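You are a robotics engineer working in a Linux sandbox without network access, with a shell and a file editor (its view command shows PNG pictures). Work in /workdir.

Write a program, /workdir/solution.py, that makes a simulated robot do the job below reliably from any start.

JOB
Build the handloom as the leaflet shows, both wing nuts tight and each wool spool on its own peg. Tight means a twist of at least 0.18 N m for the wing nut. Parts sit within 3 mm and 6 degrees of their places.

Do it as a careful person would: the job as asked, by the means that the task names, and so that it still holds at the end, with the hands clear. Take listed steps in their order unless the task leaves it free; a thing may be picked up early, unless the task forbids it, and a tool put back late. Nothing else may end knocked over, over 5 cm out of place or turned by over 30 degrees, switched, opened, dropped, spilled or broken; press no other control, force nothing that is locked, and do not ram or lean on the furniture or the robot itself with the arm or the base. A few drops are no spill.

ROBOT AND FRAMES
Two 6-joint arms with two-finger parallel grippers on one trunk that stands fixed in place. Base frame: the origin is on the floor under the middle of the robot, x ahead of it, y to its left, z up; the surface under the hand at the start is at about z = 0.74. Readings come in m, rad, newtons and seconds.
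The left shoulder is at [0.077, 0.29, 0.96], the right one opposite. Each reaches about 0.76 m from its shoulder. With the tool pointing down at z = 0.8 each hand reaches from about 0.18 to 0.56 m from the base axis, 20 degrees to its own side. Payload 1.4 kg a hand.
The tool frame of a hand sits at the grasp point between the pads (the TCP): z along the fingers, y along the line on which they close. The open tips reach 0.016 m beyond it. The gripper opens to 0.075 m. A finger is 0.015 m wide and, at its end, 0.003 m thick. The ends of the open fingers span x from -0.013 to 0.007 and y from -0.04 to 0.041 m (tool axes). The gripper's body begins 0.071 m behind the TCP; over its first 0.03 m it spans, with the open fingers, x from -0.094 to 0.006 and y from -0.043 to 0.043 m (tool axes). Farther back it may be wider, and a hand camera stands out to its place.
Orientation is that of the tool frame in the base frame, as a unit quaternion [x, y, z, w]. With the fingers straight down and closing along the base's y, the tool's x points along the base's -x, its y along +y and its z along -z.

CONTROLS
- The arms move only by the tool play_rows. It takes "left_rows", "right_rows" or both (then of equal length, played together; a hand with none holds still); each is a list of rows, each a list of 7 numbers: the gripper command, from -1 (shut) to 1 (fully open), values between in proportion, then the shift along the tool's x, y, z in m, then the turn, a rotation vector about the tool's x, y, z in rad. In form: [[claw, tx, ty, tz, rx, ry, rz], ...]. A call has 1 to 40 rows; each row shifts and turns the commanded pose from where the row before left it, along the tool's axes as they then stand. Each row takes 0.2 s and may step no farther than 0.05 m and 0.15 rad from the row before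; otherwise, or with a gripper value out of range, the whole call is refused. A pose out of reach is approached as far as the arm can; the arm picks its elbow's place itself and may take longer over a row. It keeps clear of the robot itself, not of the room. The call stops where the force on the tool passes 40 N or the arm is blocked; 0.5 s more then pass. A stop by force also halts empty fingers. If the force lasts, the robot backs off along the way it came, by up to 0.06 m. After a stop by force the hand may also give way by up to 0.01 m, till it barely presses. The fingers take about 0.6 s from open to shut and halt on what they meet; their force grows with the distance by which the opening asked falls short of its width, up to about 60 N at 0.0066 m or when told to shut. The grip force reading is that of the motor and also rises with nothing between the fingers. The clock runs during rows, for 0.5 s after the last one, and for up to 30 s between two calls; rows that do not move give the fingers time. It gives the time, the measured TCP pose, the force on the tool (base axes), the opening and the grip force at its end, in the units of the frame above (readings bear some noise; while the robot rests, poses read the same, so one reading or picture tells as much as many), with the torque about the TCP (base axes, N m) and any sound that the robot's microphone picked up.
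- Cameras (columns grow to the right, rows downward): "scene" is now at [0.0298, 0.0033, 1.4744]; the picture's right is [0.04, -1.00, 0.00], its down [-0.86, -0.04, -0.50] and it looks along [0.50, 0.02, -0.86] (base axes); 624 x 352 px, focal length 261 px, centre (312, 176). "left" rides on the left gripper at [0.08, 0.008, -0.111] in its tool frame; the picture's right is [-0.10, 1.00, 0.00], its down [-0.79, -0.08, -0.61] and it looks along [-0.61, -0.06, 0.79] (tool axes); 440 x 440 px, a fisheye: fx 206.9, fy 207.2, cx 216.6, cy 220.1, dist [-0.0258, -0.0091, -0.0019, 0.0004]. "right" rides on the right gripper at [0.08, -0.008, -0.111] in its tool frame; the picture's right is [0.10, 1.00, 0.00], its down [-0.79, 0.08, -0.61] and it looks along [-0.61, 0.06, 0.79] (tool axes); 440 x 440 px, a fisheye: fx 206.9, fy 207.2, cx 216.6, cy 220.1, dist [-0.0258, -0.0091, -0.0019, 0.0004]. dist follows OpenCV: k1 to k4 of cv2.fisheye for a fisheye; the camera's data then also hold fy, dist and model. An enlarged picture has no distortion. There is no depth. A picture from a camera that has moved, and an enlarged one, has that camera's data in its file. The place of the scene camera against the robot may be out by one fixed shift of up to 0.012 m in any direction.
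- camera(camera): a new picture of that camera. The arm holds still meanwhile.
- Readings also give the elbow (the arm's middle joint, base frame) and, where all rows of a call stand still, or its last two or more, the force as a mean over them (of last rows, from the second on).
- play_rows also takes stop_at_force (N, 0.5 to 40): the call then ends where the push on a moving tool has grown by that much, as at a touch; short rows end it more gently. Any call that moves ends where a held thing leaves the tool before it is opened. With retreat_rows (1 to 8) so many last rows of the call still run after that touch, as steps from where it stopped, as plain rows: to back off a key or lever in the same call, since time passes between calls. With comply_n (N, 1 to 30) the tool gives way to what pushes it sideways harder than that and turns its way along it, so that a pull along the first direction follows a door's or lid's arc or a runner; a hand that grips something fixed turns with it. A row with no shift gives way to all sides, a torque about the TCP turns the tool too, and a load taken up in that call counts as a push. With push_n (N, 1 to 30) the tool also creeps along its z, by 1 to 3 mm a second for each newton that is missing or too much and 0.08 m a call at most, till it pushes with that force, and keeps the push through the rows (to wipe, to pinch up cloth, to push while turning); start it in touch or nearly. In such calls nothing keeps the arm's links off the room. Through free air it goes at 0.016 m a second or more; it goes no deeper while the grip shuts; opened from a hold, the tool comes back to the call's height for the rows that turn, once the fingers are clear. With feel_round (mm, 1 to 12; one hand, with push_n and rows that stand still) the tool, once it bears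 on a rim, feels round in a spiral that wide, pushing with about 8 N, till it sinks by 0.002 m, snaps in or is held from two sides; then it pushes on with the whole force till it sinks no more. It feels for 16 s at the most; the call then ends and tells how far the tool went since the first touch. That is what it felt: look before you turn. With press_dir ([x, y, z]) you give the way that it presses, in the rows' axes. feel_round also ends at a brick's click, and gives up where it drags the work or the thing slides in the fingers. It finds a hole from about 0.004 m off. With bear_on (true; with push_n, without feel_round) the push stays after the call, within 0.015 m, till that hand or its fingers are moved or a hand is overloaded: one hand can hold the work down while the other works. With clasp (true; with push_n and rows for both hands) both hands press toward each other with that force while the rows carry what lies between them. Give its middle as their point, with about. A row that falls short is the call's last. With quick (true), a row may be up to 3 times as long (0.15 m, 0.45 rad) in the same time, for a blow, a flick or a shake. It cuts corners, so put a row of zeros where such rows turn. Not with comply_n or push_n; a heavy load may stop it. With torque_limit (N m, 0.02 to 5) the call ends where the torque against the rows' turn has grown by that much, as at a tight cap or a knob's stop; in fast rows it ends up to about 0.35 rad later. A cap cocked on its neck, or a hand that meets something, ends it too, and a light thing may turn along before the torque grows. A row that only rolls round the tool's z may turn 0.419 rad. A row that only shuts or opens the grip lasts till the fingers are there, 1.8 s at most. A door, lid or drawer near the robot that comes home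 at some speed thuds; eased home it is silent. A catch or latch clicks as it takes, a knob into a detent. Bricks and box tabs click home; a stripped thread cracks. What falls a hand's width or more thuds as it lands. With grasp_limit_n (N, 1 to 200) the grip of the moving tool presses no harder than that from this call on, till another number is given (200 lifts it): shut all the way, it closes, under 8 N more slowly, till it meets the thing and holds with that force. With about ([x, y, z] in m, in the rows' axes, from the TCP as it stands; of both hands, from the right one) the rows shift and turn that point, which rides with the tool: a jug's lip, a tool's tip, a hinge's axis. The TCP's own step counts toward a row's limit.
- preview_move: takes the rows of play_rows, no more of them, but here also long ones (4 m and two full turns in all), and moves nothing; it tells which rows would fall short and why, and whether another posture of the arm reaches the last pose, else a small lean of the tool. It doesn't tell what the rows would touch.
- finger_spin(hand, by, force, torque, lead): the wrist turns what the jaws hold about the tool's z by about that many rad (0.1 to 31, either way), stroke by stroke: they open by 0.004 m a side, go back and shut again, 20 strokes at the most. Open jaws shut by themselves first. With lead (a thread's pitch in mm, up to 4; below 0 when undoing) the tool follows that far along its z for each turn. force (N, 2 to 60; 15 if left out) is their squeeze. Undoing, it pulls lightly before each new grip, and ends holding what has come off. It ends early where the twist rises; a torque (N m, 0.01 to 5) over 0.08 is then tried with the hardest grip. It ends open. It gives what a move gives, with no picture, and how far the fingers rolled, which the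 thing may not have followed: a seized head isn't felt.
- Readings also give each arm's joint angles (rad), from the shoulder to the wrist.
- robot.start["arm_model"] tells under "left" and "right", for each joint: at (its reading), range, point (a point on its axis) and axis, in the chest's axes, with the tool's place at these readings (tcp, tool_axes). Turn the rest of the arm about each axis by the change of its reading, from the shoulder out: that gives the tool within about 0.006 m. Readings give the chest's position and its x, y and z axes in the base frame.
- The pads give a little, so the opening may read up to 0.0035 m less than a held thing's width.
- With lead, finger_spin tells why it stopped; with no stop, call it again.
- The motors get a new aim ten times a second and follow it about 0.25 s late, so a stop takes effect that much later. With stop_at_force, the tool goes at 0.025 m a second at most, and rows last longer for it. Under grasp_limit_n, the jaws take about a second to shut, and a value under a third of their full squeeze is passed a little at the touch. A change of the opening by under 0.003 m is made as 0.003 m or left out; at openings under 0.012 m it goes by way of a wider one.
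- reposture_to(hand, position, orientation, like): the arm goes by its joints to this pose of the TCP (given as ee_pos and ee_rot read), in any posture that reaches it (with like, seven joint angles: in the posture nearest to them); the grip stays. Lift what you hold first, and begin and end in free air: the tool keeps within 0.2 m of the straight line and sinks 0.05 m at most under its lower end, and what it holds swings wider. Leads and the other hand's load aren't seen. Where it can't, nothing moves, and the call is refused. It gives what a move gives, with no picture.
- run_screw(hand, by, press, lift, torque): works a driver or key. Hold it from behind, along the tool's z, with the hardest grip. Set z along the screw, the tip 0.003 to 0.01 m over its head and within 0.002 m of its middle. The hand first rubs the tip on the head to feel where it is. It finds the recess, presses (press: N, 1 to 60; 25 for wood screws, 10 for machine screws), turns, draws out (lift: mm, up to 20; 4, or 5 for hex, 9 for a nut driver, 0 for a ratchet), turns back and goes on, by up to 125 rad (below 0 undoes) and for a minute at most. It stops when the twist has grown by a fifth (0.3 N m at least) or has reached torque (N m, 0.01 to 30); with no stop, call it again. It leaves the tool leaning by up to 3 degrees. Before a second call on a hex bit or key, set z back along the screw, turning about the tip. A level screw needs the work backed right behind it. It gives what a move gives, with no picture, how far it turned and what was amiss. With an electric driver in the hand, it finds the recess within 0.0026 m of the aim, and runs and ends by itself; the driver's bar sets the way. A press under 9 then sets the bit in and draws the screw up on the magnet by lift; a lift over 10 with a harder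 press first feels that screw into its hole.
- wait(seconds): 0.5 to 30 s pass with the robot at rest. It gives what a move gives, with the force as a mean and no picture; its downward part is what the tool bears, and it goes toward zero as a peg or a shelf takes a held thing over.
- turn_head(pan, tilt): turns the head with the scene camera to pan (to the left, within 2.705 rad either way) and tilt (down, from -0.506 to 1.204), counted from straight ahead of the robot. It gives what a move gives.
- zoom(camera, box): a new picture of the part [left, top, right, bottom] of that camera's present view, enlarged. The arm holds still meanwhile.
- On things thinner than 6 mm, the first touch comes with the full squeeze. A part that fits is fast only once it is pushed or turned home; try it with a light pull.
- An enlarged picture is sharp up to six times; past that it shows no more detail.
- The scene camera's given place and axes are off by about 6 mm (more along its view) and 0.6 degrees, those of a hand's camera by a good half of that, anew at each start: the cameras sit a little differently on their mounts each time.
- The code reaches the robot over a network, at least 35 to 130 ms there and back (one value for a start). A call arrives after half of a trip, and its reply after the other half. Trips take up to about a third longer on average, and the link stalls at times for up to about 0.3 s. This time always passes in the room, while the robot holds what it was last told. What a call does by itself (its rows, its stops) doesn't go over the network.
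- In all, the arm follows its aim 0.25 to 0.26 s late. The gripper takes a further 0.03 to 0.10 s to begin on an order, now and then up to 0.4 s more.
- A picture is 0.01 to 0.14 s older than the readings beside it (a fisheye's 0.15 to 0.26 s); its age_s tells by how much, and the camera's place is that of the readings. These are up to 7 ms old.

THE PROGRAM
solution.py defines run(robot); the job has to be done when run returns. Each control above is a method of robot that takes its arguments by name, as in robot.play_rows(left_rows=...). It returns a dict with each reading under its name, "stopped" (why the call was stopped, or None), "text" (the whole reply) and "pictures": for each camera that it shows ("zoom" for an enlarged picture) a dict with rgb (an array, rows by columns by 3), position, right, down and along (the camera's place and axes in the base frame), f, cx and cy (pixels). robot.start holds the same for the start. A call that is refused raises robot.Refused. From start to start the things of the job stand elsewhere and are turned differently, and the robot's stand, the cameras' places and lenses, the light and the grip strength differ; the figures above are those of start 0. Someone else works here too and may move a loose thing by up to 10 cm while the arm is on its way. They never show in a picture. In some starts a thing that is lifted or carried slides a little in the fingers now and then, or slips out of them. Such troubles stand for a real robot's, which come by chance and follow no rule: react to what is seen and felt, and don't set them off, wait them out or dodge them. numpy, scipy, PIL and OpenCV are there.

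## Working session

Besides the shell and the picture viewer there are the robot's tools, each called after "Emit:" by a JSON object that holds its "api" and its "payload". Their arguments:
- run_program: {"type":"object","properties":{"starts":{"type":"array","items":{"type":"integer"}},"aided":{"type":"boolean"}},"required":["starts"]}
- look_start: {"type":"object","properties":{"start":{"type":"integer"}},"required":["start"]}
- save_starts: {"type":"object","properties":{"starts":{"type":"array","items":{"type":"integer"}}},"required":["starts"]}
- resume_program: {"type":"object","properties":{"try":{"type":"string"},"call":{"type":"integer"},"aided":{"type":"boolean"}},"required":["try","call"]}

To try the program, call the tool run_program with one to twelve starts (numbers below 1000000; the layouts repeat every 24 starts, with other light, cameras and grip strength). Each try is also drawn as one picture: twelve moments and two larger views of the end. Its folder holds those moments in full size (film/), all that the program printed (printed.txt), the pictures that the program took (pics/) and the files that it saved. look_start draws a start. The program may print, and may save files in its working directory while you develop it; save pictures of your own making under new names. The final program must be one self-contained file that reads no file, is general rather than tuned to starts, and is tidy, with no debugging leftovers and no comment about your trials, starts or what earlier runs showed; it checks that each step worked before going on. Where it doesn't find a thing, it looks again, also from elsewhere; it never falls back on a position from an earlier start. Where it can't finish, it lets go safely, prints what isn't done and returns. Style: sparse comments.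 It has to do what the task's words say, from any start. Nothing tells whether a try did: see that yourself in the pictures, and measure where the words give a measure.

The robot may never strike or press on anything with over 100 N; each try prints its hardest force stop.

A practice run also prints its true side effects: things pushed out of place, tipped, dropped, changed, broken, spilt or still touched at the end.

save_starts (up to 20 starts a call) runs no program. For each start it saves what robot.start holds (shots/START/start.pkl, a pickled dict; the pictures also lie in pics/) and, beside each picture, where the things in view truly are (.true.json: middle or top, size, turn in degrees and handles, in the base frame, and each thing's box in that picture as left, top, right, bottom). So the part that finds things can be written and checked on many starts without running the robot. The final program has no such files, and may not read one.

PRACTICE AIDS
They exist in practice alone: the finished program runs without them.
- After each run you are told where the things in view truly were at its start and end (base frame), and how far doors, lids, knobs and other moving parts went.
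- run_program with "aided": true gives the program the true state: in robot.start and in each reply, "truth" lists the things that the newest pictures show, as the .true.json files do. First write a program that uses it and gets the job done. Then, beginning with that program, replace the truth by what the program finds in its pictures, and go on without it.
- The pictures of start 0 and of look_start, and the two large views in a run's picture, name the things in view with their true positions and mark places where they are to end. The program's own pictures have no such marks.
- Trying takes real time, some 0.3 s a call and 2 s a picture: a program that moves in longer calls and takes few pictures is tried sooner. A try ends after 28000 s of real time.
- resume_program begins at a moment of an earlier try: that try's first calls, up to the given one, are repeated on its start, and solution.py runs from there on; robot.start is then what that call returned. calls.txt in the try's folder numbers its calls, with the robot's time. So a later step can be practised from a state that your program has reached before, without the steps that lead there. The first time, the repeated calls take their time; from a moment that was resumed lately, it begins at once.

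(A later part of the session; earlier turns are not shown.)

```bash
cd /workdir && ls && wc -l src/*.py hook.py dev.py && cat mk.sh && cat x/full.py
```

```text
__pycache__
crop.py
dev.py
dimfit.py
hook.py
kin.py
mk.sh
mont.py
mos
mosaic.py
old
pics
py
runs
shots
solution.py
src
start0
tab.py
v
x
  179 src/a_geom.py
   80 src/b_kit.py
  283 src/c_vision.py
  256 src/d_arm.py
  135 src/e_plan.py
   89 src/f_parts.py
  170 src/g_survey.py
  158 src/h_cell.py
  229 src/i_job.py
  162 src/j_job.py
  127 hook.py
   43 dev.py
 1911 total
#!/bin/bash
# mk.sh [experiment.py]: solution.py = src + hooks + experiment
cd /workdir; if [ -n "$1" ]; then cat src/*.py hook.py $1 > solution.py; else cat src/*.py > solution.py; fi; python3 -m py_compile solution.py && wc -l solution.py
@guarded
def run(robot):
    job=begin(robot)
    try: job.build()
    finally: print([s.name for s in job.slots if not s.done()],sum(s.setbacks for s in job.slots),ROBOT[0].calls)
```

```bash
cd /workdir && cat src/a_geom.py src/b_kit.py src/c_vision.py
```

```text
import copy
import itertools

import cv2
import numpy as np
from scipy.optimize import linear_sum_assignment
from scipy.sparse.csgraph import dijkstra
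from scipy.spatial import ConvexHull
from scipy.spatial.transform import Rotation

MM = 1e-3
DEG = np.pi / 180
EX, EY, EZ = np.eye(3)


# ---------------------------------------------------------------- poses

def skew(v):
    return np.cross(np.eye(3), np.asarray(v, float)[..., None, :])


def rot(v):
    a = np.linalg.norm(v, axis=-1)[..., None, None] + 1e-12
    K = skew(v) / a
    return np.eye(3) + np.sin(a) * K + (1 - np.cos(a)) * K @ K


def rotvec(R):
    return Rotation.from_matrix(R).as_rotvec()


def pose(p=(0, 0, 0), R=None, yaw=0.0):
    R = rot(np.multiply.outer(yaw, EZ)) if R is None else R
    T = np.zeros(np.broadcast_shapes(np.shape(p)[:-1], R.shape[:-2]) + (4, 4))
    T[..., :3, :3], T[..., :3, 3], T[..., 3, 3] = R, p, 1
    return T


def inv(T):
    R = T[..., :3, :3].swapaxes(-1, -2)
    return pose(-(R @ T[..., :3, 3:])[..., 0], R)


def apply(T, P):
    return np.asarray(P) @ T[:3, :3].T + T[:3, 3]


def moved(T, d):
    """T shifted by d[:3] and turned about its own origin by d[3:], in world axes."""
    return pose(T[..., :3, 3] + d[..., :3], rot(d[..., 3:]) @ T[..., :3, :3])


def between(A, B):
    turn = rotvec(B[..., :3, :3] @ A[..., :3, :3].swapaxes(-1, -2))
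    return np.concatenate([B[..., :3, 3] - A[..., :3, 3], turn], -1)


def turned(axis, angle, about=(0, 0, 0)):
    R = rot(np.multiply.outer(angle, axis))
    return pose(about - R @ about, R)


def yaws(n):
    return turned(EZ, np.arange(n) * 2 * np.pi / n)


def raised(T, dz):
    return pose(np.multiply.outer(dz, EZ)) @ T


def yaw_of(T):
    return np.arctan2(T[1, 0], T[0, 0])


def tilt_of(T):
    return np.arccos(np.clip(T[2, 2], -1, 1))


def wrap(a, period=2 * np.pi):
    return (a + period / 2) % period - period / 2


def norm(v):
    return float(np.linalg.norm(v))


# ---------------------------------------------------------------- shapes (sizes in mm)

def box(x0, x1, y0, y1, z0, z1):
    return np.array(list(itertools.product((x0, x1), (y0, y1), (z0, z1))), float)


def squares(*profile):
    return np.vstack([box(-side / 2, side / 2, -side / 2, side / 2, z, z)[::2] for side, z in profile])


def lathe(profile, x=0.0, y=0.0, n=24):
    a = np.arange(n) * 2 * np.pi / n
    return np.vstack([np.c_[x + r * np.cos(a), y + r * np.sin(a), np.full(n, z)] for r, z in profile])


def pierced(x0, x1, y0, y1, z0, z1, hx, hys, side):
    """A slab with square holes in a row along y, as boxes."""
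    h = side / 2
    cuts = [y0] + [y + s for y in hys for s in (-h, h)] + [y1]
    return ([box(x0, hx - h, y0, y1, z0, z1), box(hx + h, x1, y0, y1, z0, z1)]
            + [box(hx - h, hx + h, a, b, z0, z1) for a, b in zip(cuts[::2], cuts[1::2])])


class Shape:
    """A union of convex solids, with points along the edges that a camera can see."""

    def __init__(self, solids, rims=(), step=1.5, hidden=(), skin=None, grow=0.0):
        planes, edges, faces = [], [], []
        for k, pts in enumerate(list(solids) + list(hidden)):
            hull = ConvexHull(pts * MM)
            eq = hull.equations
            planes.append(eq[np.unique(eq.round(5) + 0.0, axis=0, return_index=True)[1]])
            faces += list(hull.points[hull.simplices])
            for i, near in enumerate(hull.neighbors if k < len(solids) else ()):
                for j in near:
                    if j > i and eq[i, :3] @ eq[j, :3] < 0.9999:
                        a, b = hull.points[np.intersect1d(hull.simplices[i], hull.simplices[j])]
                        edges.append((a, b, eq[i, :3], eq[j, :3]))
        for x, y, z, r in rims:
            ring = lathe([(r, z)], x, y) * MM
            edges += [(a, b, EZ, EZ) for a, b in zip(ring, np.roll(ring, 1, 0))]
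        self.planes, self.grow = np.vstack(planes), grow * MM
        self.first = np.cumsum([0] + [len(p) for p in planes[:-1]])
        self.solids = [pts * MM for pts in list(solids) + list(hidden)]
        self.corners = np.vstack(self.solids)
        self.middle = (self.corners.min(0) + self.corners.max(0)) / 2
        self.half = self.corners.max(0) - self.middle
        self.radius = np.linalg.norm(self.corners - self.middle, axis=1).max()
        if skin:
            self.skin = self.cover(faces, skin * MM)
        rows = []
        for a, b, n1, n2 in edges:
            n = max(1, round(norm(b - a) / (step * MM)))
            rows += [np.r_[a + (b - a) * (i + 0.5) / n, (b - a) / n, n1, n2] for i in range(n)]
        P, T, N1, N2 = np.split(np.array(rows).reshape(-1, 12), 4, axis=1)
        cos = (N1 * N2).sum(1)
        rim = cos > 0.9999
        side1, side2, beyond = (self.distance(P + d * 2e-4) < 0 for d in (N1 - N2, N2 - N1, N1 + N2))
        hollow = beyond & (side1 != side2) & (abs(cos) < 0.1)
        N1, N2 = np.where((hollow & side1)[:, None], -N1, N1), np.where((hollow & side2)[:, None], -N2, N2)
        keep = rim | hollow | ~(side1 | side2 | beyond)
        self.P, self.T, self.N1, self.N2 = P[keep], T[keep], N1[keep], N2[keep]
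        self.rim, self.hollow, self.sharp = rim[keep], hollow[keep], cos[keep] < 0.6
        self.rank = np.arange(len(self.P)) * 0.6180339887 % 1

    def cover(self, faces, step):
        """Points about a step apart all over the faces."""
        P = [self.corners]
        for face in faces:
            n = int(2 * np.ptp(face, axis=0).max() / step) + 1
            a, b = np.array(np.triu_indices(n + 1)) / n
            P.append(np.c_[a, b - a, 1 - b] @ face)
        P = np.vstack(P)
        P = P[np.unique(np.rint((P - self.middle) / step), axis=0, return_index=True)[1]]
        return P[self.distance(P) > -0.5 * MM]

    def distance(self, P):
        """A lower bound on the distance of points (in the shape's frame) from it."""
        d = P @ self.planes[:, :3].T + self.planes[:, 3]
        return np.maximum.reduceat(d, self.first, axis=1).min(1)

    def hides(self, eye, P, grow=0.0):
        d = P - eye
        t = np.clip(d @ (self.middle - eye) / (d * d).sum(1), 0, 1)
        near = np.flatnonzero(np.linalg.norm(eye + t[:, None] * d - self.middle, axis=1) < self.radius + grow)
        out = np.zeros(len(P), bool)
        if len(near):
            rate = d[near] @ self.planes[:, :3].T
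            t = (grow - self.planes[:, :3] @ eye - self.planes[:, 3]) / np.where(abs(rate) < 1e-12, 1e-12, rate)
            enter = np.maximum.reduceat(np.where(rate < 0, t, 0), self.first, axis=1)
            leave = np.minimum.reduceat(np.where(rate >= 0, t, 1), self.first, axis=1)
            out[near] = (enter < leave).any(1)
        return out


# ---------------------------------------------------------------- the kit
# Each part's frame has z up and x away from the robot, as it stands in the finished loom.

TABLE, FLOOR = 0.74, 0.746
POSTS, PEGS = (-100, 100), (-99, -33, 33, 99)


def kit_shapes():
    def section(side, z0, z1):
        return squares((side, z0), (side, z1 - 1.5), (side - 2.1, z1))

    def prong(back, face):
        return np.vstack([box(back, face, -8, 8, 7.4, 18.1), box(back, face + 1.6 * np.sign(back - face), -8, 8, 7.4, 20.7)])

    def bar(half):
        return lathe([(4.7, -half), (4.7, half)], n=16)

    a = np.arange(16) * np.pi / 8
    oval = np.c_[9 * np.cos(a), 5.25 * np.sin(a)] @ rot(EZ * 54 * DEG)[:2, :2].T + [13.2, 10.7]
    wing = np.vstack([np.c_[oval[:, 0], np.full(16, y), oval[:, 1]] for y in (-1.8, 1.8)])
    slope = rot(EY * 30 * DEG)
    return {
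        "base": Shape(pierced(-75, 75, -135, 135, 0, 25.7, 40, POSTS, 16.8)
                      + [lathe([(3.9, 25.7), (3.9, 54.5), (2.6, 55.8)], -46.1, y) for y in PEGS]),
        "post": Shape([squares((13.8, 0), (15.8, 1.5), (15.8, 19.6)), section(25.7, 19.6, 33.7), section(21, 33.7, 104),
                       section(15.7, 104, 168), lathe([(3.9, 168), (3.9, 196.8), (3, 198)])], step=1, skin=4),
        "lower beam": Shape(pierced(-17, 17, -125, 125, 0, 21.7, 0, POSTS, 22.6), skin=6),
        "top beam": Shape([box(-17, 17, -125, 125, 0, 15.8)], [(0, y, 15.8, 5.1) for y in POSTS], skin=6),
        "bracket": Shape(pierced(-15.9, 15.9, -15.9, 15.9, 0, 15.6, 0, (0,), 16.8)
                         + [box(-50, -15.9, -8, 8, 0, 7.4), prong(-22.2, -27.3), prong(-50, -43.3)], step=1, skin=4),
        "rod": Shape([lathe([(6, -125), (7, -124), (7, 124), (6, 125)])[:, [1, 2, 0]]], skin=5),
        "spool": Shape([lathe([(14.3, 1.9), (18.6, 8), (18.6, 42), (14.3, 48.1)], n=32), lathe([(14, 0), (14, 50)], n=32)],
                       [(0, 0, 48.9, 4.6)], step=1, skin=5),
        "nut": Shape([lathe([(8.6, 0), (8.6, 10.7)]), wing, wing * [-1, 1, 1]], [(0, 0, 10.7, 4.3)], step=1, skin=3),
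        "racks": Shape([box(25.2, 144.9, -222, -178.1, 6, 26.4)] + [box(28, 139.6, y - 4.8, y + 4.8, 6, 13.5) for y in (-75, 75)]
                       + [box(x - 4.7, x + 4.7, -333, -307, 6, 15.3) for x in (-75.5, 75.5)], step=2),
        "tray": Shape([bar(335)[:, [0, 2, 1]] + [x, 0, 9.1] for x in (-170.8, 170.8)]
                      + [bar(140)[:, [2, 0, 1]] + [0, y, 9.1] for y in (-366, 366)], step=5,
                      hidden=[lathe([(4.7, 0), (4.7, 13.8)], x * (140 + 31 * np.cos(t)), y * (335 + 31 * np.sin(t)), 8)
                              for x in (-1, 1) for y in (-1, 1) for t in np.arange(1, 5) * np.pi / 10]),
        "floor": Shape([], hidden=[box(-172, 172, -367, 367, 0, 6)]),
        "leaflet": Shape([box(0, 2, -211, 211, 3, 303) @ slope.T, box(-0.6, 0, -163, -38.5, 14, 82.5) @ slope.T], step=3,
                         hidden=[np.vstack([box(20, 195, -205, 205, 0, 1), box(150, 151, -205, 205, 240, 241)])]),
    }


SHAPES = kit_shapes()


# ---------------------------------------------------------------- the robot's shape

def finger(side):
    def section(z, x, inner, outer, taper=0.0):
        return np.array([[6.2 - (z - 14) / 55, inner, z], [6.2 - (z - 14) / 55, outer, z],
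                         [x, inner * 0.65, z], [x, outer - taper, z]]) * [1, side, 1]

    cuts = [section(14, -5.3, 0, 2.8, 1.1), section(-12.5, -29, 1.4, 7.2, 0.9), section(-28, -43, 2.7, 13.3, 0.7),
            section(-48, -66, 4, 25), section(-56, -94, 4, 29), section(-74, -94, 4, 29)]
    pieces = [np.vstack(pair) for pair in zip(cuts, cuts[1:])]
    return (Shape(pieces[:2], step=0.7, skin=2.5, grow=0.8), Shape([], hidden=pieces[2:], skin=7, grow=2))


def hand(side):
    """The gripper's body, and its camera, which sits towards `side` of the tool's y."""
    body = [box(-94, 6, -45, 45, -91, -66), lathe([(30, -91), (30, -200)], -44, 0, 12), box(-95, -70, -17, 17, -121, -91)]
    cube = box(-11, 11, -11, 11, -24, -2) @ rot(EY * -38 * DEG).T + [80, 8 * side, -111]
    stalk = np.vstack([box(-20, -19, -4, 4, -130, -120), box(80, 81, 8 * side - 4, 8 * side + 4, -127, -118)])
    return Shape([], hidden=body, skin=8, grow=2), Shape([], hidden=[cube, stalk], skin=5, grow=2)


# Upper arm, forearm and wrist, from the shoulder, with the upper arm upright and the rest level.
LINKS = [Shape([], hidden=solids, skin=18, grow=10) for solids in (
    [box(-15, 55, -38, 38, 140, 300)],
    [box(-15, 70, -38, 38, 230, 355), box(60, 290, -32, 32, 294, 356)],
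    [box(240, 345, -38, 38, 290, 358), box(295, 373, -33, 33, 355, 422)])]
FINGERS = {side: finger(side) for side in (1, -1)}
STAND = Shape([], hidden=[box(-300, 160, -425, 425, 700, 893)] + [lathe([(68, 880), (68, 1010)], 60, y, 12) for y in (-300, 300)])
TABLETOP = Shape([], hidden=[box(150, 1000, -800, 800, 700, TABLE / MM)])


# ---------------------------------------------------------------- pictures and model fitting

class Node:
    """A frame in the world model; it may carry a shape and ride on another node."""

    def __init__(self, name, T, shape=None, parent=None):
        self.name, self.shape, self.parent = name, shape, parent
        self.T, self.points, self.match = T, 0.0, 0.0

    @property
    def T(self):
        return self.local if self.parent is None else self.parent.T @ self.local

    @T.setter
    def T(self, T):
        self.local = T if self.parent is None else inv(self.parent.T) @ T

    def ride(self, parent):
        T = self.T
        self.parent = parent
        self.T = T

    def chain(self):
        return [self] + (self.parent.chain() if self.parent else [])

    @property
    def p(self):
        return self.T[:3, 3]


def camera_pose(pic):
    axes = np.c_[pic["right"], pic["down"], pic["along"]]
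    return pose(pic["position"], Rotation.from_matrix(axes).as_matrix())


class View:
    """A picture, taken from the node `eye`."""

    def __init__(self, pic, eye):
        self.eye = eye
        self.rgb = np.asarray(pic["rgb"], np.float32)
        self.f = np.array([pic["f"], pic.get("fy", pic["f"])])
        self.c = np.array([pic["cx"], pic["cy"]]) - 0.5
        self.dist = pic.get("dist")
        self.size = np.array(self.rgb.shape[1::-1])
        self.maps = {}

    def project(self, P):
        C = apply(inv(self.eye.T), P)
        if self.dist is None:
            return C[..., :2] / np.maximum(C[..., 2:], 1e-3) * self.f + self.c
        r = np.linalg.norm(C[..., :2], axis=-1, keepdims=True) + 1e-12
        a = np.arctan2(r, C[..., 2:])
        a2 = np.minimum(a, 1.3) ** 2
        return C[..., :2] / r * a * np.polyval(np.r_[self.dist[::-1], 1], a2) * self.f + self.c

    def slope(self, P):
        """Pixels and their derivative by the points' places."""
        uv = self.project(P)
        return uv, np.stack([self.project(P + e * 1e-5) - uv for e in np.eye(3)], -1) * 1e5

    def ray(self, uv):
        xy = (np.asarray(uv, float) - self.c) / self.f
        if self.dist is not None:
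            r = np.linalg.norm(xy, axis=-1, keepdims=True) + 1e-12
            a = r
            for _ in range(6):
                a = r / np.polyval(np.r_[self.dist[::-1], 1], a * a)
            xy = xy / r * np.tan(a)
        return np.concatenate([xy, np.ones_like(xy[..., :1])], -1) @ self.eye.T[:3, :3].T

    def on_level(self, uv, z):
        d = self.ray(uv)
        return self.eye.p + d * (z - self.eye.p[2]) / d[..., 2:]

    def inside(self, uv, margin=4):
        ok = ((uv > margin) & (uv < self.size - 1 - margin)).all(-1)
        if self.dist is not None:
            ok &= np.linalg.norm(uv - self.size / 2, axis=-1) < self.size[0] / 2 - 6 - margin
        return ok

    def sample(self, uv, image=None):
        uv = np.asarray(uv, np.float32)
        flat = uv.reshape(-1, 2)
        grid = np.resize(flat, ((len(flat) + 999) // 1000, 1000, 2))
        out = cv2.remap(self.rgb if image is None else image, grid, None, cv2.INTER_LINEAR,
                        borderMode=cv2.BORDER_REPLICATE)
        return out.reshape(grid.shape[0] * 1000, -1)[:len(flat)].reshape(uv.shape[:-1] + (-1,))

    def edge_map(self, slack):
        """Edge strength for eight directions, spread over `slack` pixels."""
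        if slack not in self.maps:
            img = cv2.GaussianBlur(self.rgb, (0, 0), 0.9)
            level = img.mean(2) + 40
            gx, gy = (cv2.Sobel(img, cv2.CV_32F, a, 1 - a) / 8 for a in (1, 0))
            disc = cv2.getStructuringElement(cv2.MORPH_ELLIPSE, (2 * slack + 1,) * 2)
            layers = []
            for a in np.arange(8) * np.pi / 8:
                c, s = np.float32(np.cos(a)), np.float32(np.sin(a))
                g = np.linalg.norm(gx * c + gy * s, axis=2) - 1.5 * np.linalg.norm(gy * c - gx * s, axis=2)
                g = np.tanh(np.maximum(g / level - 0.015, 0) / 0.08)
                layers.append(cv2.GaussianBlur(cv2.dilate(g, disc), (0, 0), 0.5 * slack + 0.5))
            self.maps[slack] = np.array(layers)
        return self.maps[slack]


def overhead(views, low, high):
    """The views redrawn as one that looks straight down from their place, at 1 mm a pixel between two corners."""
    eye = views[0].eye
    rows, columns = np.rint((np.array(high) - low) / MM).astype(int)
    cy, cx = (high - eye.p[:2]) / MM
    down = Node("overhead", pose(eye.p, -np.eye(3)[[1, 0, 2]]), parent=eye)
    top = View({"rgb": np.zeros((rows, columns, 3)), "f": (eye.p[2] - FLOOR) / MM, "cx": cx, "cy": cy}, down)
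    P = top.on_level(np.stack(np.meshgrid(np.arange(columns), np.arange(rows)), -1), FLOOR)
    top.rgb = views[0].sample(views[0].project(P))
    for view in views[1:]:
        uv = view.project(P)
        inside = view.inside(uv, 1)
        top.rgb[inside] = view.sample(uv[inside])
    return top


def silhouette(view, nodes):
    mask = np.zeros(view.rgb.shape[:2], np.uint8)
    for node in nodes:
        for solid in node.shape.solids:
            uv = view.project(apply(node.T, solid)).clip(-5000, 5000)
            cv2.fillConvexPoly(mask, cv2.convexHull(np.rint(uv).astype(np.int32)), 1)
    return mask


def outline(view, nodes, blockers=(), spacing=4.0):
    """The visible edge points of nodes: per node, local points, tangents and weights."""
    out = []
    eye = view.eye.p
    for node in nodes:
        s, T = node.shape, node.T
        sight = apply(inv(T), eye) - s.P
        sight /= np.linalg.norm(sight, axis=1, keepdims=True)
        f1, f2 = (sight * s.N1).sum(1), (sight * s.N2).sum(1)
        contour = (f1 * f2 < 0) & ~s.hollow
        i = np.flatnonzero(contour | ((s.sharp | s.rim) & (np.minimum(f1, f2) > 0.05)))
        uv = view.project(apply(T, s.P[i]))
        length = np.linalg.norm(view.project(apply(T, s.P[i] + s.T[i])) - uv, axis=1)
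        i = i[view.inside(uv) & (s.rank[i] < length / spacing)]
        P = apply(T, s.P[i] + np.where(s.rim[i, None], 1e-3, 3e-4) * (s.N1[i] + s.N2[i] + sight[i]))
        for other in {node, *blockers}:
            if len(i):
                back = inv(other.T)
                seen = ~other.shape.hides(apply(back, eye), apply(back, P), other.shape.grow * (other is not node))
                i, P = i[seen], P[seen]
        if len(i):
            out.append((node, s.P[i], s.T[i], np.where(contour[i] | s.rim[i], 1.0, 0.5)))
    return out


def image_edges(view, P, T):
    uv, J = view.slope(P)
    t = np.einsum("nij,nj->ni", J, T)
    t /= np.linalg.norm(t, axis=1, keepdims=True) + 1e-12
    return uv, J, t, t[:, ::-1] * [-1, 1]


def nearest_edge(view, uv, t, n, reach):
    """Offset along n, in pixels, of the best edge within reach, and how clear it is."""
    s = np.arange(-int(reach) - 3, int(reach) + 4)
    at = uv[:, None, None] + s[:, None, None] * n[:, None, None] + np.array([-1.5, 0, 1.5])[:, None] * t[:, None, None]
    line = view.sample(at).mean(2)
    g = np.linalg.norm(line[:, 2:] - line[:, :-2], axis=2) / 2
    lo, mid, hi = g[:, :-2], g[:, 1:-1], g[:, 2:]
    clear = np.tanh(np.maximum(mid / (line[:, 2:-2].mean(2) + 40) - 0.015, 0) / 0.1)
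    at = s[2:-2] + 0.5 * (hi - lo) / np.maximum(2 * mid - lo - hi, 1e-6)
    merit = ((mid >= lo) & (mid > hi)) * clear * np.exp(-0.5 * np.minimum(abs(at) / (0.7 * reach), 9) ** 2)
    pick = np.arange(len(uv)), merit.argmax(1)
    found = merit[pick] > 0.03
    return np.where(found, at[pick], 0), found * clear[pick]


def spread(xy, z, tilt, yaw):
    """Standard deviations of a pose: mm and degrees."""
    return np.array([xy * MM, xy * MM, z * MM, tilt * DEG, tilt * DEG, yaw * DEG])


def fit(views, nodes, free, blockers=(), reaches=(5, 3, 2, 1.5), trust=None):
    """Move the `free` nodes (node: deviations, or a 6 x k basis) till the nodes' edges lie on the pictures'.

    Each node seen gets the number of its visible edge points and the share that match; gives the free ones' covariances.
    """
    order = sorted(free, key=lambda n: len(n.chain()))
    basis = [np.diag(free[n]) if np.ndim(free[n]) == 1 else free[n] for n in order]
    ends = np.cumsum([0] + [b.shape[1] for b in basis])
    x = np.zeros(ends[-1])
    H = np.eye(len(x))
    for node in nodes:
        node.points = node.match = 0.0
    for turn, reach in enumerate(reaches):
        if turn in (0, 2):
            seen = [(v, *o) for v in views for o in outline(v, nodes, blockers)]
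        if not seen:
            break
        rows, gaps, weights, owners = [], [], [], []
        for view, node, P, T, w in seen:
            P = apply(node.T, P)
            uv, J, t, n = image_edges(view, P, T @ node.T[:3, :3].T)
            gap, clear = nearest_edge(view, uv, t, n, reach)
            g = np.einsum("ni,nij->nj", n, J)
            A = np.zeros((len(P), len(x)))
            for k, other in enumerate(order):
                sign = (other in node.chain()) - (other in view.eye.chain())
                if sign:
                    A[:, ends[k]:ends[k + 1]] = sign * np.c_[g, np.cross(P - other.p, g)] @ basis[k]
            floor = (trust or {}).get(node, 0.15 * MM) * np.linalg.norm(g, axis=1)
            rows.append(A)
            gaps.append(gap)
            weights.append(w * clear / (0.4 ** 2 + floor ** 2) / 3)
            owners.append((node, w, clear, np.maximum(1.2, 2.5 * floor)))
        A, gap, w = np.vstack(rows), np.concatenate(gaps), np.concatenate(weights)
        dx = np.zeros_like(x)
        for scale in (reach, reach, 0.6 * reach, 0.4 * reach, 0.4 * reach):
            ww = w / (1 + ((gap - A @ dx) / scale) ** 2) ** 2
            H = A.T @ (A * ww[:, None]) + np.eye(len(x))
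            dx = np.linalg.solve(H, A.T @ (ww * gap) - x)
        x += dx
        for k, node in enumerate(order):
            node.T = moved(node.T, basis[k] @ dx[ends[k]:ends[k + 1]])
        sums = {}
        left = np.split(abs(gap - A @ dx), np.cumsum([len(g) for g in gaps])[:-1])
        for (node, w, clear, near), r in zip(owners, left):
            sums[node] = sums.get(node, 0) + np.array([w.sum(), w[(r < near) & (clear > 0.15)].sum()])
        for node, (points, good) in sums.items():
            node.points, node.match = points, good / points
    cov = np.linalg.inv(H)
    return {node: b @ cov[i:j, i:j] @ b.T for node, b, i, j in zip(order, basis, ends, ends[1:])}


def agreement(nodes):
    return sum(n.points * n.match for n in nodes) / (sum(n.points for n in nodes) + 10)


def freedom(frame, node, sizes):
    """A basis for the node's motion along and about the axes of a frame, in mm and degrees."""
    R, arm = frame[:3, :3], node.p - frame[:3, 3]
    return np.block([[R * MM, -skew(arm) @ R * DEG], [0 * R, R * DEG]]) * sizes


def sweep(view, nodes, mover, steps, blockers=(), slack=2, about=None, most=350):
    """Try the steps (n x 6) on `mover`, about a point; score how well the nodes' edges meet the picture's."""
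    seen = outline(view, nodes, blockers)
    if not seen:
        return np.zeros(len(steps))
    P = np.vstack([apply(node.T, P) for node, P, _, _ in seen])
    T = np.vstack([T @ node.T[:3, :3].T for node, _, T, _ in seen])
    w = np.concatenate([o[3] for o in seen])
    pick = np.unique(np.linspace(0, len(P) - 1, most).astype(int))
    P, T, w = P[pick], T[pick], w[pick]
    uv, J, _, n = image_edges(view, P, T)
    arm = P - (mover.p if about is None else about)
    J = np.concatenate([J, np.cross(arm[:, None], J)], 2) * (-1 if mover in view.eye.chain() else 1)
    at = np.rint(uv + (steps @ J.reshape(-1, 6).T).reshape(len(steps), -1, 2)).astype(int).clip(0, view.size - 1)
    layer = np.rint(np.arctan2(n[:, 1], n[:, 0]) * 8 / np.pi).astype(int) % 8
    return view.edge_map(slack)[layer, at[..., 1], at[..., 0]] @ w / w.sum()


def grid(*axes):
    return np.stack(np.meshgrid(*axes, indexing="ij"), -1).reshape(-1, len(axes))


def span(half, step):
    n = int(round(half / step))
    return np.arange(-n, n + 1) * step


def hunt(views, node, poses, frame, tries, blockers):
    """Try a node at some poses, each with small steps along and about a frame's axes (mm, degrees); keep the best."""
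    found = []
    for node.T in poses:
        steps = tries @ freedom(frame, node, 1).T
        score = np.mean([sweep(v, [node], node, steps, blockers, 3 if v.dist is None else 1) for v in views], 0)
        score -= 0.004 * np.linalg.norm(tries, axis=1)
        found.append((score.max(), moved(node.T, steps[score.argmax()])))
    node.T = max(found, key=lambda f: f[0])[1]
```

```bash
cd /workdir && cat src/d_arm.py src/e_plan.py
```

```text
# ---------------------------------------------------------------- the arms

JOINTS = [0, 1, 3, 4, 5, 6]
LEVEL = np.array([0, 0, np.pi / 2, 0, np.pi / 2, 0])
FRICTION = np.array([0.005, 0.011, 0.007, 0.008, 0.0055, 0.006])
LIMIT = np.array([0.14, 0.14, 0.14, 0.045, 0.14, 0.14])
FULL_GAP = 0.075
PAD = np.array([0.4, 0, 8.5]) * MM
DOWN = pose(R=np.diag([-1.0, 1.0, -1.0]))


class Chain:
    """Kinematics of one arm, with a running estimate of how the true tool lies off the joint readings."""

    def __init__(self, model, chest):
        self.zero, self.points = np.array(model["at"])[JOINTS], np.array(model["point"])[JOINTS] + chest
        self.axes = np.array(model["axis"])[JOINTS]
        self.axes /= np.linalg.norm(self.axes, axis=1, keepdims=True)
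        self.low, self.high = np.array(model["range"])[JOINTS].T + [LIMIT, -LIMIT]
        self.tip = pose(model["tcp"] + chest, Rotation.from_matrix(np.transpose(model["tool_axes"])).as_matrix())
        _, tip, self.points, axes = self.unfold(LEVEL)
        self.zero, self.axes, self.tip = LEVEL, np.rint(axes), pose(tip[:3, 3], np.rint(tip[:3, :3]))
        self.points[:, 1] = self.tip[1, 3] = self.points[0, 1]
        self.shoulder = np.r_[self.points[0, :2], self.points[1, 2]]
        self.wrist = np.r_[self.points[4, :2], self.points[5, 2]]
        self.mean = np.zeros(42)
        self.cov, self.travel = np.eye(42), 0.0

    def unfold(self, q):
        """Each link's motion from the zero posture, the tool's pose, and the joints' places and axes."""
        links, points, axes = [pose(np.zeros(np.shape(q)[:-1] + (3,)))], [], []
        for j, (point, axis) in enumerate(zip(self.points, self.axes)):
            points.append(links[-1][..., :3, :3] @ point + links[-1][..., :3, 3])
            axes.append(links[-1][..., :3, :3] @ axis)
            links.append(links[-1] @ turned(axis, q[..., j] - self.zero[j], point))
        return links[1:], links[-1] @ self.tip, np.stack(points, -2), np.stack(axes, -2)

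    def jacobian(self, q):
        _, T, points, axes = self.unfold(q)
        return np.concatenate([np.cross(axes, T[..., None, :3, 3] - points), axes], -1).swapaxes(-1, -2)

    def joints(self, T):
        """The elbow-up posture for a tool pose as read, and the room in rad that it leaves to the nearest limit."""
        G = T @ inv(self.tip)
        W = G[..., :3, :3] @ self.wrist + G[..., :3, 3] - self.shoulder
        swing = np.arctan2(W[..., 1], W[..., 0])
        M = rot(np.multiply.outer(-swing, EZ)) @ G[..., :3, :3]
        dip = np.arctan2(-M[..., 2, 0], M[..., 0, 0])
        dip = wrap(dip - 1) + 1
        upper, fore = self.points[2] - self.points[1], self.points[3] - self.points[2]
        a, b, last = upper[2], np.hypot(fore[0], fore[2]), self.wrist[0] - self.points[3, 0]
        x = np.hypot(W[..., 0], W[..., 1]) - (self.points[1] - self.shoulder)[0] - last * np.cos(dip)
        z = W[..., 2] + last * np.sin(dip)
        span = np.hypot(x, z)
        lean = np.arctan2(x, z) - np.arccos(np.clip((a * a + span ** 2 - b * b) / (2 * a * span), -1, 1))
        droop = np.arctan2(a * np.cos(lean) - z, x - a * np.sin(lean)) + np.arctan2(fore[2], fore[0])
        q = LEVEL + np.stack([swing * self.axes[0, 2], lean, droop - lean, dip - droop,
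                              np.arcsin(np.clip(M[..., 1, 0], -1, 1)) * self.axes[4, 2],
                              np.arctan2(-M[..., 1, 2], M[..., 1, 1]) * self.axes[5, 0]], -1)
        room = np.minimum(q - self.low, self.high - q)
        room = np.minimum(room, room * LIMIT.max() / LIMIT).min(-1)
        return q, np.minimum(room, 8 * (a + b - span - 0.016))

    def features(self, q):
        """The tool's pose as read, and how each unknown of the error model shifts and turns it."""
        _, T, points, axes = self.unfold(q)
        p, R = T[..., :3, 3], T[..., :3, :3]
        J = np.concatenate([np.cross(axes, p[..., None, :] - points), axes], -1).swapaxes(-1, -2)
        masses = ((1.4, (points[..., 1, :] + points[..., 2, :]) / 2, 1), (1.0, (points[..., 2, :] + points[..., 3, :]) / 2, 2),
                  (0.45, points[..., 4, :], 3), (0.4, points[..., 5, :], 4), (0.6, p + R @ [-0.04, 0, -0.1], 5))
        load = sum(9.81 * m * (np.arange(6) <= j) * (axes * np.cross(EZ, at[..., None, :] - points)).sum(-1)
                   for m, at, j in masses)
        world, mount = np.zeros_like(J) + np.eye(6), np.zeros_like(J)
        world[..., :3, 3:] = -skew(p - [0.3, 0, 0.8])
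        mount[..., :3, :3] = mount[..., 3:, 3:] = R
        by_joint = (np.full(6, 0.03), load * [0.005, 0.005, 0.005, 0.02, 0.02, 0.02], np.tanh(load / 0.05) * 0.005,
                    (q - [0.4, 0.5, 1.4, 0.8, 1.57, 0]) * 0.008)
        return T, np.concatenate([J * k[..., None, :] for k in by_joint]
                                 + [world * spread(12, 5, 0.3, 0.7), mount * spread(1, 1, 0.25, 0.25),
                                    J * 0.002 + np.diag(spread(0.3, 0.3, 0, 0))], -1)

    def tool_at(self, q):
        T, F = self.features(q)
        return moved(T, F @ self.mean)

    def solve(self, T, rounds=4):
        """Joint readings that bring the true tool to T, and their room."""
        q, room = self.joints(T)
        for _ in range(rounds):
            q, room = self.joints(moved(T, -self.features(q)[1] @ self.mean))
        return q, room

    def forget(self):
        """The last six unknowns hold only near one posture."""
        keep = np.r_[np.ones(36), np.full(6, np.exp(-0.1 - self.travel / 0.5))]
        self.travel = 0.0
        self.mean *= keep
        self.cov = self.cov * np.outer(keep, keep) + np.diag(1 - keep ** 2 + 1e-5)

    def doubt(self, q):
        F = self.features(q)[1]
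        return np.linalg.cholesky(F @ self.cov @ F.T)

    def learn(self, q, T, cov):
        """Take in that the tool was seen at T, with this covariance left."""
        read, F = self.features(q)
        before = F @ self.cov @ F.T
        gain = self.cov @ F.T @ np.linalg.inv(before)
        self.mean += gain @ (between(read, T) - F @ self.mean)
        self.cov += gain @ (cov - before) @ gain.T


class Setback(Exception):
    """A step did not go as planned."""


class Missing(Setback):
    """A part is not where it should be."""


class Arm(Chain):
    def __init__(self, robot, side):
        start = robot.start
        super().__init__(start["arm_model"][side], np.array(start["chest position"]))
        self.robot, self.side, self.out = robot, side, 1 if side == "left" else -1
        self.q = np.array(start["arm_model"][side]["at"])[JOINTS]
        self.gap, self.twist = start[side + "_finger_gap"], 0.0
        self.claw, self.held, self.grasps, self.parked = 1.0, None, [], False
        self.aim, self.lag, self.rising = self.unfold(self.q)[1], np.outer([-1, 1], FRICTION), np.ones(6, bool)
        self.home = pose((0.12, 0.6 * self.out, 1.0), yaw=1.2 * self.out) @ DOWN
        self.tool = Node("tool", self.aim)
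        self.eye = Node("camera", camera_pose(start["pictures"][side]), parent=self.tool)
        self.shell = hand(self.out)
        self.body = [Node("arm", T, shape, self.tool) for shape, T, _ in self.pieces(self.q, self.gap)]
        self.tips = self.body[:2]

    def hand_pieces(self, T, gap):
        """The hand's solids at tool poses T: shape, poses and the margin to keep round each."""
        jaws = {side: T @ pose(np.multiply.outer(side * np.minimum(gap, FULL_GAP) / 2, EY)) for side in (1, -1)}
        return ([(FINGERS[side][k], jaws[side], 3 * k * MM) for k in (0, 1) for side in jaws]
                + [(shape, T, 3 * MM) for shape in self.shell])

    def pieces(self, q, gap):
        links = [(shape, link @ pose(self.shoulder), 8 * MM) for shape, link in zip(LINKS, self.unfold(q)[0][1:])]
        return self.hand_pieces(self.tool_at(q), gap) + links

    def update(self, q):
        self.travel += norm(q - self.q)
        self.q = q
        self.tool.T = self.tool_at(q)
        for node, (_, T, _) in zip(self.body, self.pieces(q, self.gap)):
            node.T = T

    def read(self, reply):
        self.gap, self.twist = reply[self.side + "_finger_gap"], reply[self.side + "_moment"][2]
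        T = pose(reply[self.side + "_ee_pos"], Rotation.from_quat(reply[self.side + "_ee_rot"]).as_matrix())
        self.update(self.joints(T)[0])
        return reply["stopped"]

    def go_home(self):
        turn = Rotation.from_matrix(self.home[:3, :3]).as_quat()
        self.read(self.robot.reposture_to(hand=self.side, position=self.home[:3, 3].tolist(), orientation=turn.tolist()))
        self.aim, self.parked = self.home, True

    def play(self, aims, **options):
        """Send the tool through poses, given as the arm reads them; gives the reason if it was stopped."""
        rows = []
        for T in aims:
            d = between(self.aim, T)
            n = int(max(norm(d[:3]) / 0.045, norm(d[3:]) / 0.14)) + 1
            for stop in moved(self.aim, np.linspace(0, d, n + 1)[1:]):
                step = inv(self.aim) @ stop
                shift, turn = step[:3, 3].round(4), rotvec(step[:3, :3]).round(3)
                rows.append([self.claw] + shift.tolist() + turn.tolist())
                self.aim = self.aim @ pose(shift, rot(turn))
        for first in range(0, len(rows), 40):
            why = self.read(self.robot.play_rows(**{self.side + "_rows": rows[first:first + 40]}, **options))
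            if why:
                self.aim = self.unfold(self.q)[1]
                return why
        return None

    def follow(self, path):
        """Take the joints through postures, each one's aim running ahead by the lag that its friction causes."""
        last, lead, aims = self.q, self.joints(self.aim)[0] - self.q, []
        for before, q in zip([self.q] + list(path), path):
            going = abs(q - last) > 0.0015
            self.rising = np.where(going, q > last, self.rising)
            ahead = np.where(going, np.where(self.rising, self.lag[1], self.lag[0]), lead)
            if abs(ahead - lead).max() > 0.004:
                aims.append(before + ahead)
            last, lead = np.where(going, q, last), ahead
            aims.append(q + lead)
        why = self.play(list(self.unfold(np.array(aims + aims[-1:] * 2))[1]))
        if why or abs(self.q - path[-1]).max() > 0.2:
            raise Setback("the %s arm fell short: %s" % (self.side, why))

    def arrive(self, path):
        """Follow a path that ends in free air, and learn the joints' lag from where they stop."""
        self.follow(path)
        miss = 0.55 * (path[-1] - self.q).clip(-0.02, 0.02)
        self.lag += np.where([~self.rising, self.rising], miss, 0.5 * miss)

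    def steps(self, a, b, step):
        """Postures from a to b that move the tool by no more than a step each."""
        T = self.unfold(np.linspace(a, b, 9))[1]
        d = between(T[:-1], T[1:])
        most = max(np.linalg.norm(d[:, :3], axis=1).max() / step, np.linalg.norm(d[:, 3:], axis=1).max() / 0.1)
        return list(np.linspace(a, b, int(8 * most) + 2)[1:])

    def postures(self, poses):
        Q, room = self.solve(poses)
        if room.min() < -0.1:
            raise Setback("out of the %s arm's reach" % self.side)
        return list(Q)

    def line(self, A, B, step):
        """Postures that take the true tool straight from A to B."""
        d = between(A, B)
        n = int(max(norm(d[:3]) / step, norm(d[3:]) / min(8 * step, 0.1))) + 1
        return self.postures(moved(A, np.linspace(0, d, n + 1)[1:]))

    def glide(self, T, step):
        self.follow(self.line(self.tool.T, T, step))

    def approach(self, T, back):
        """Come to T from `back` away with a run-up in every joint, which makes the stop repeatable."""
        start = pose(back) @ T
        Q = np.array([self.solve(start)[0]] + self.line(start, T, 0.0026))
        way = np.where(Q[-1] - Q[0] < -0.003, -1, 1)
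        spare = 0.007 * np.clip(np.linspace(1, -0.6, len(Q)), 0, 1)[:, None]
        Q = Q[-1] - way * np.maximum(way * (Q[-1] - Q), spare)
        self.arrive(self.line(self.tool.T, start, 0.008)[:-1] + [Q[0]] * 2 + list(Q[1:]))

    def jaws(self, gap, rows=2, **options):
        self.claw = float(np.clip(2 * gap / FULL_GAP - 1, -1, 1))
        self.play([self.aim] * rows, **options)

    def flattened(self, grasp):
        """The held part's pose if the pads keep it as in a grasp, but for a slide and a swing in their plane."""
        slid = pose(-PAD) @ self.held.local @ grasp @ pose(PAD)
        slid = pose(slid[:3, 3] * [1, 0, 1], rot(rotvec(slid[:3, :3]) * EY))
        return self.tool.T @ pose(PAD) @ slid @ pose(-PAD) @ inv(grasp)

    def pictures(self, *foci):
        """A view from the hand's camera, and an enlarged one round each set of points."""
        views = [View(self.robot.camera(camera=self.side)["pictures"][self.side], self.eye)]
        for focus in foci:
            uv = views[0].project(focus).clip(40, 400)
            half = np.clip(np.ptp(uv, axis=0).max() / 2 + 10, 45, 120)
            middle = ((uv.min(0) + uv.max(0)) / 2).clip(25 + half, 415 - half)
            frame = np.r_[middle - half, middle + half].astype(int).tolist()
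            views.append(View(self.robot.zoom(camera=self.side, box=frame)["pictures"]["zoom"], self.eye))
        return views


# ---------------------------------------------------------------- clearance, paths and grasps

BACK_OFF, SPARE = 0.055, 0.012


def clearances(pieces, obstacles, cap):
    """Distances, up to cap, by posture, piece and obstacle."""
    out = np.full((len(pieces[0][1]), len(pieces), len(obstacles)), cap)
    backs = inv(np.array([node.T for node in obstacles]))
    middles, halves = (np.array([getattr(node.shape, key) for node in obstacles]) for key in ("middle", "half"))
    for i, (shape, T, margin) in enumerate(pieces):
        rel = backs[:, None] @ T
        at = rel[..., :3, :3] @ shape.middle + rel[..., :3, 3] - middles[:, None]
        near = (abs(at) - abs(rel[..., :3, :3]) @ shape.half - halves[:, None]).max(-1) < cap + margin
        for j in np.flatnonzero(near.any(1)):
            for rows in np.array_split(np.flatnonzero(near[j]), near[j].sum() // 60 + 1):
                P = shape.skin @ rel[j, rows, :3, :3].swapaxes(1, 2) + rel[j, rows, None, :3, 3]
                close = (abs(P - middles[j]) < halves[j] + cap + margin).all(-1)
                d = np.full(close.shape, cap + margin)
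                d[close] = obstacles[j].shape.distance(P[close])
                out[rows, i, j] = np.minimum(d.min(1) - margin, cap)
    return out


def clearance(arm, Q, obstacles, cap=0.025):
    pieces = arm.pieces(Q, arm.gap)
    if arm.held:
        pieces.append((arm.held.shape, arm.tool_at(Q) @ arm.held.local, 0.0))
    return clearances(pieces, obstacles, cap).min((1, 2))


def route(arm, goal, obstacles):
    """Postures from the arm's to goal with free straight ways between them."""
    ends = np.array([arm.q, goal])
    tools = arm.tool_at(ends)
    spare = np.minimum(clearance(arm, ends, obstacles), 0.025)

    def free(Q):
        away = np.linalg.norm(arm.tool_at(Q)[:, None, :3, 3] - tools[:, :3, 3], axis=2)
        need = np.minimum(0.02, (spare - 0.3 * abs(spare) - MM + 0.12 * away).min(1))
        return clearance(arm, Q, obstacles) > need

    rng = np.random.default_rng(0)
    ladders = np.vstack([backed(T, way, np.array([[0.04], [0.09], [0.15], [0.24]])) for T in tools for way in (0, 1)])
    for count in (0, 30, 100, 250):
        share = rng.uniform(-0.3, 1.3, (4 * count, 1)).clip(0, 1)
        T = arm.tool_at(ends[0] + share * (ends[1] - ends[0]) + rng.normal(0, count / 1000, (4 * count, 6)))
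        shift = rng.normal(0, 0.02 + count / 4000, (4 * count, 3)) + rng.uniform(0, 1, (4 * count, 1)) * [-0.04, 0, 0.2]
        Q, room = arm.solve(np.vstack([ladders, pose(shift) @ T]))
        Q = np.vstack([Q[room > 0][:count + 16], arm.joints(arm.home)[0]])
        Q = np.vstack([ends, Q[free(Q)]])
        low = np.maximum(1.02 - arm.tool_at(Q)[:, 2, 3], 0)
        length = np.linalg.norm((Q[:, None] - Q) * [1, 1, 1, 0.6, 0.5, 0.3], axis=2) + 0.08
        cost = length * (1 + (count > 0) * 8 * (low[:, None] + low))
        checked = set()
        for _ in range(60 + count):
            total, before = dijkstra(cost, indices=1, return_predecessors=True)
            if not np.isfinite(total[0]):
                break
            path = [0]
            while path[-1] != 1:
                path.append(before[path[-1]])
            for a, b in zip(path, path[1:]):
                if (a, b) not in checked and not free(np.linspace(Q[a], Q[b], int(length[a, b] / 0.025) + 2)[1:-1]).all():
                    cost[a, b] = cost[b, a] = np.inf
                    break
                checked.add((a, b))
            else:
                return Q[path]
    raise Setback("no free way for the %s arm" % arm.side)


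def backed(T, way, distance):
    """Tool poses drawn back along the fingers (way 0), upward (1) or between the two."""
    d = way * EZ - (1 - way) * T[..., :3, 2]
    return pose(d / np.linalg.norm(d, axis=-1, keepdims=True) * distance) @ T


def askew(T, angle):
    """Tool poses in a part's frame, tipped about the pads so that they close on a slope."""
    axis = np.cross(EZ, T[..., :3, 1])
    pads = T @ pose(PAD)
    return moved(pads, np.concatenate([0 * axis, np.multiply.outer(angle, axis)], -1)) @ pose(-PAD)


class Grasps:
    """Tool poses in a part's frame, with the width between the pads and a cost."""

    def __init__(self, shape, T, width, cost):
        self.shape, self.T, self.width, self.cost = shape, T, width, cost

    def only(self, rows):
        return Grasps(self.shape, self.T[rows], self.width[rows], self.cost[rows])

    def tipped(self, angle):
        T = np.vstack([askew(self.T, angle), askew(self.T, -angle)])
        return Grasps(self.shape, T, np.tile(self.width + 0.012 * angle, 2), np.tile(self.cost + angle / 0.1, 2))


def rate(arm, grasps, places, height, obstacles):
    """Costs, by place and grasp, of taking or leaving a part that goes straight up or down by height; and the ways in."""
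    tools = (places[:, None] @ grasps.T).reshape(-1, 4, 4)
    widths = np.tile(grasps.width, len(places))

    def toll(alive, T, gaps):
        cost = np.full(len(tools), np.inf)
        rows = np.flatnonzero(alive)
        if len(rows):
            Q, room = arm.solve(T[rows].reshape(-1, 4, 4), 2)
            room = room.reshape(len(rows), -1).min(1)
            Q, rows, room = Q.reshape(len(rows), -1, 6)[room > 0], rows[room > 0], room[room > 0]
        if len(rows):
            d = clearances(arm.pieces(Q.reshape(-1, 6), np.repeat(gaps[rows], Q.shape[1])), obstacles, 0.012)
            d = d.reshape(len(rows), Q.shape[1], -1).min(1)
            crowd = ((1 - d / 0.012) ** 4).sum(1)
            cost[rows] = np.where(d.min(1) > 1.2 * MM, 2 * np.maximum(1 - room / 0.3, 0) ** 2 + 2 * crowd, np.inf)
        return cost

    def backing(T, way):
        return np.stack([backed(T, way, BACK_OFF * k) for k in (0, 0.3, 0.65, 1)], 1)

    def fouls(way):
        """Whether the open hand meets the part itself."""
        T, gaps = backing(grasps.T, way).reshape(-1, 4, 4), np.repeat(grasps.width + SPARE, 4)
        d = clearances(arm.hand_pieces(T, gaps), [Node("part", np.eye(4), grasps.shape)], 0.002)
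        return np.tile(d.reshape(len(grasps.T), -1).min(1) < 1.2 * MM, len(places))

    rises = np.linspace(0, height, int(height / 0.02) + 2)
    alive = (tools[:, 2, 2] < -0.2) & (arm.joints(tools)[1] > -0.15) & (arm.joints(raised(tools, height))[1] > -0.15)
    alive = np.isfinite(toll(alive, tools[:, None], widths + SPARE))
    shut = toll(alive, raised(tools[:, None], rises), widths)
    ways = np.array([toll(np.isfinite(shut) & ~fouls(way), backing(tools, way), widths + SPARE) + 0.1 * way for way in (0, 1)])
    return ((shut + ways.min(0)) / 2).reshape(len(places), -1), ways.argmin(0).reshape(len(places), -1)
```

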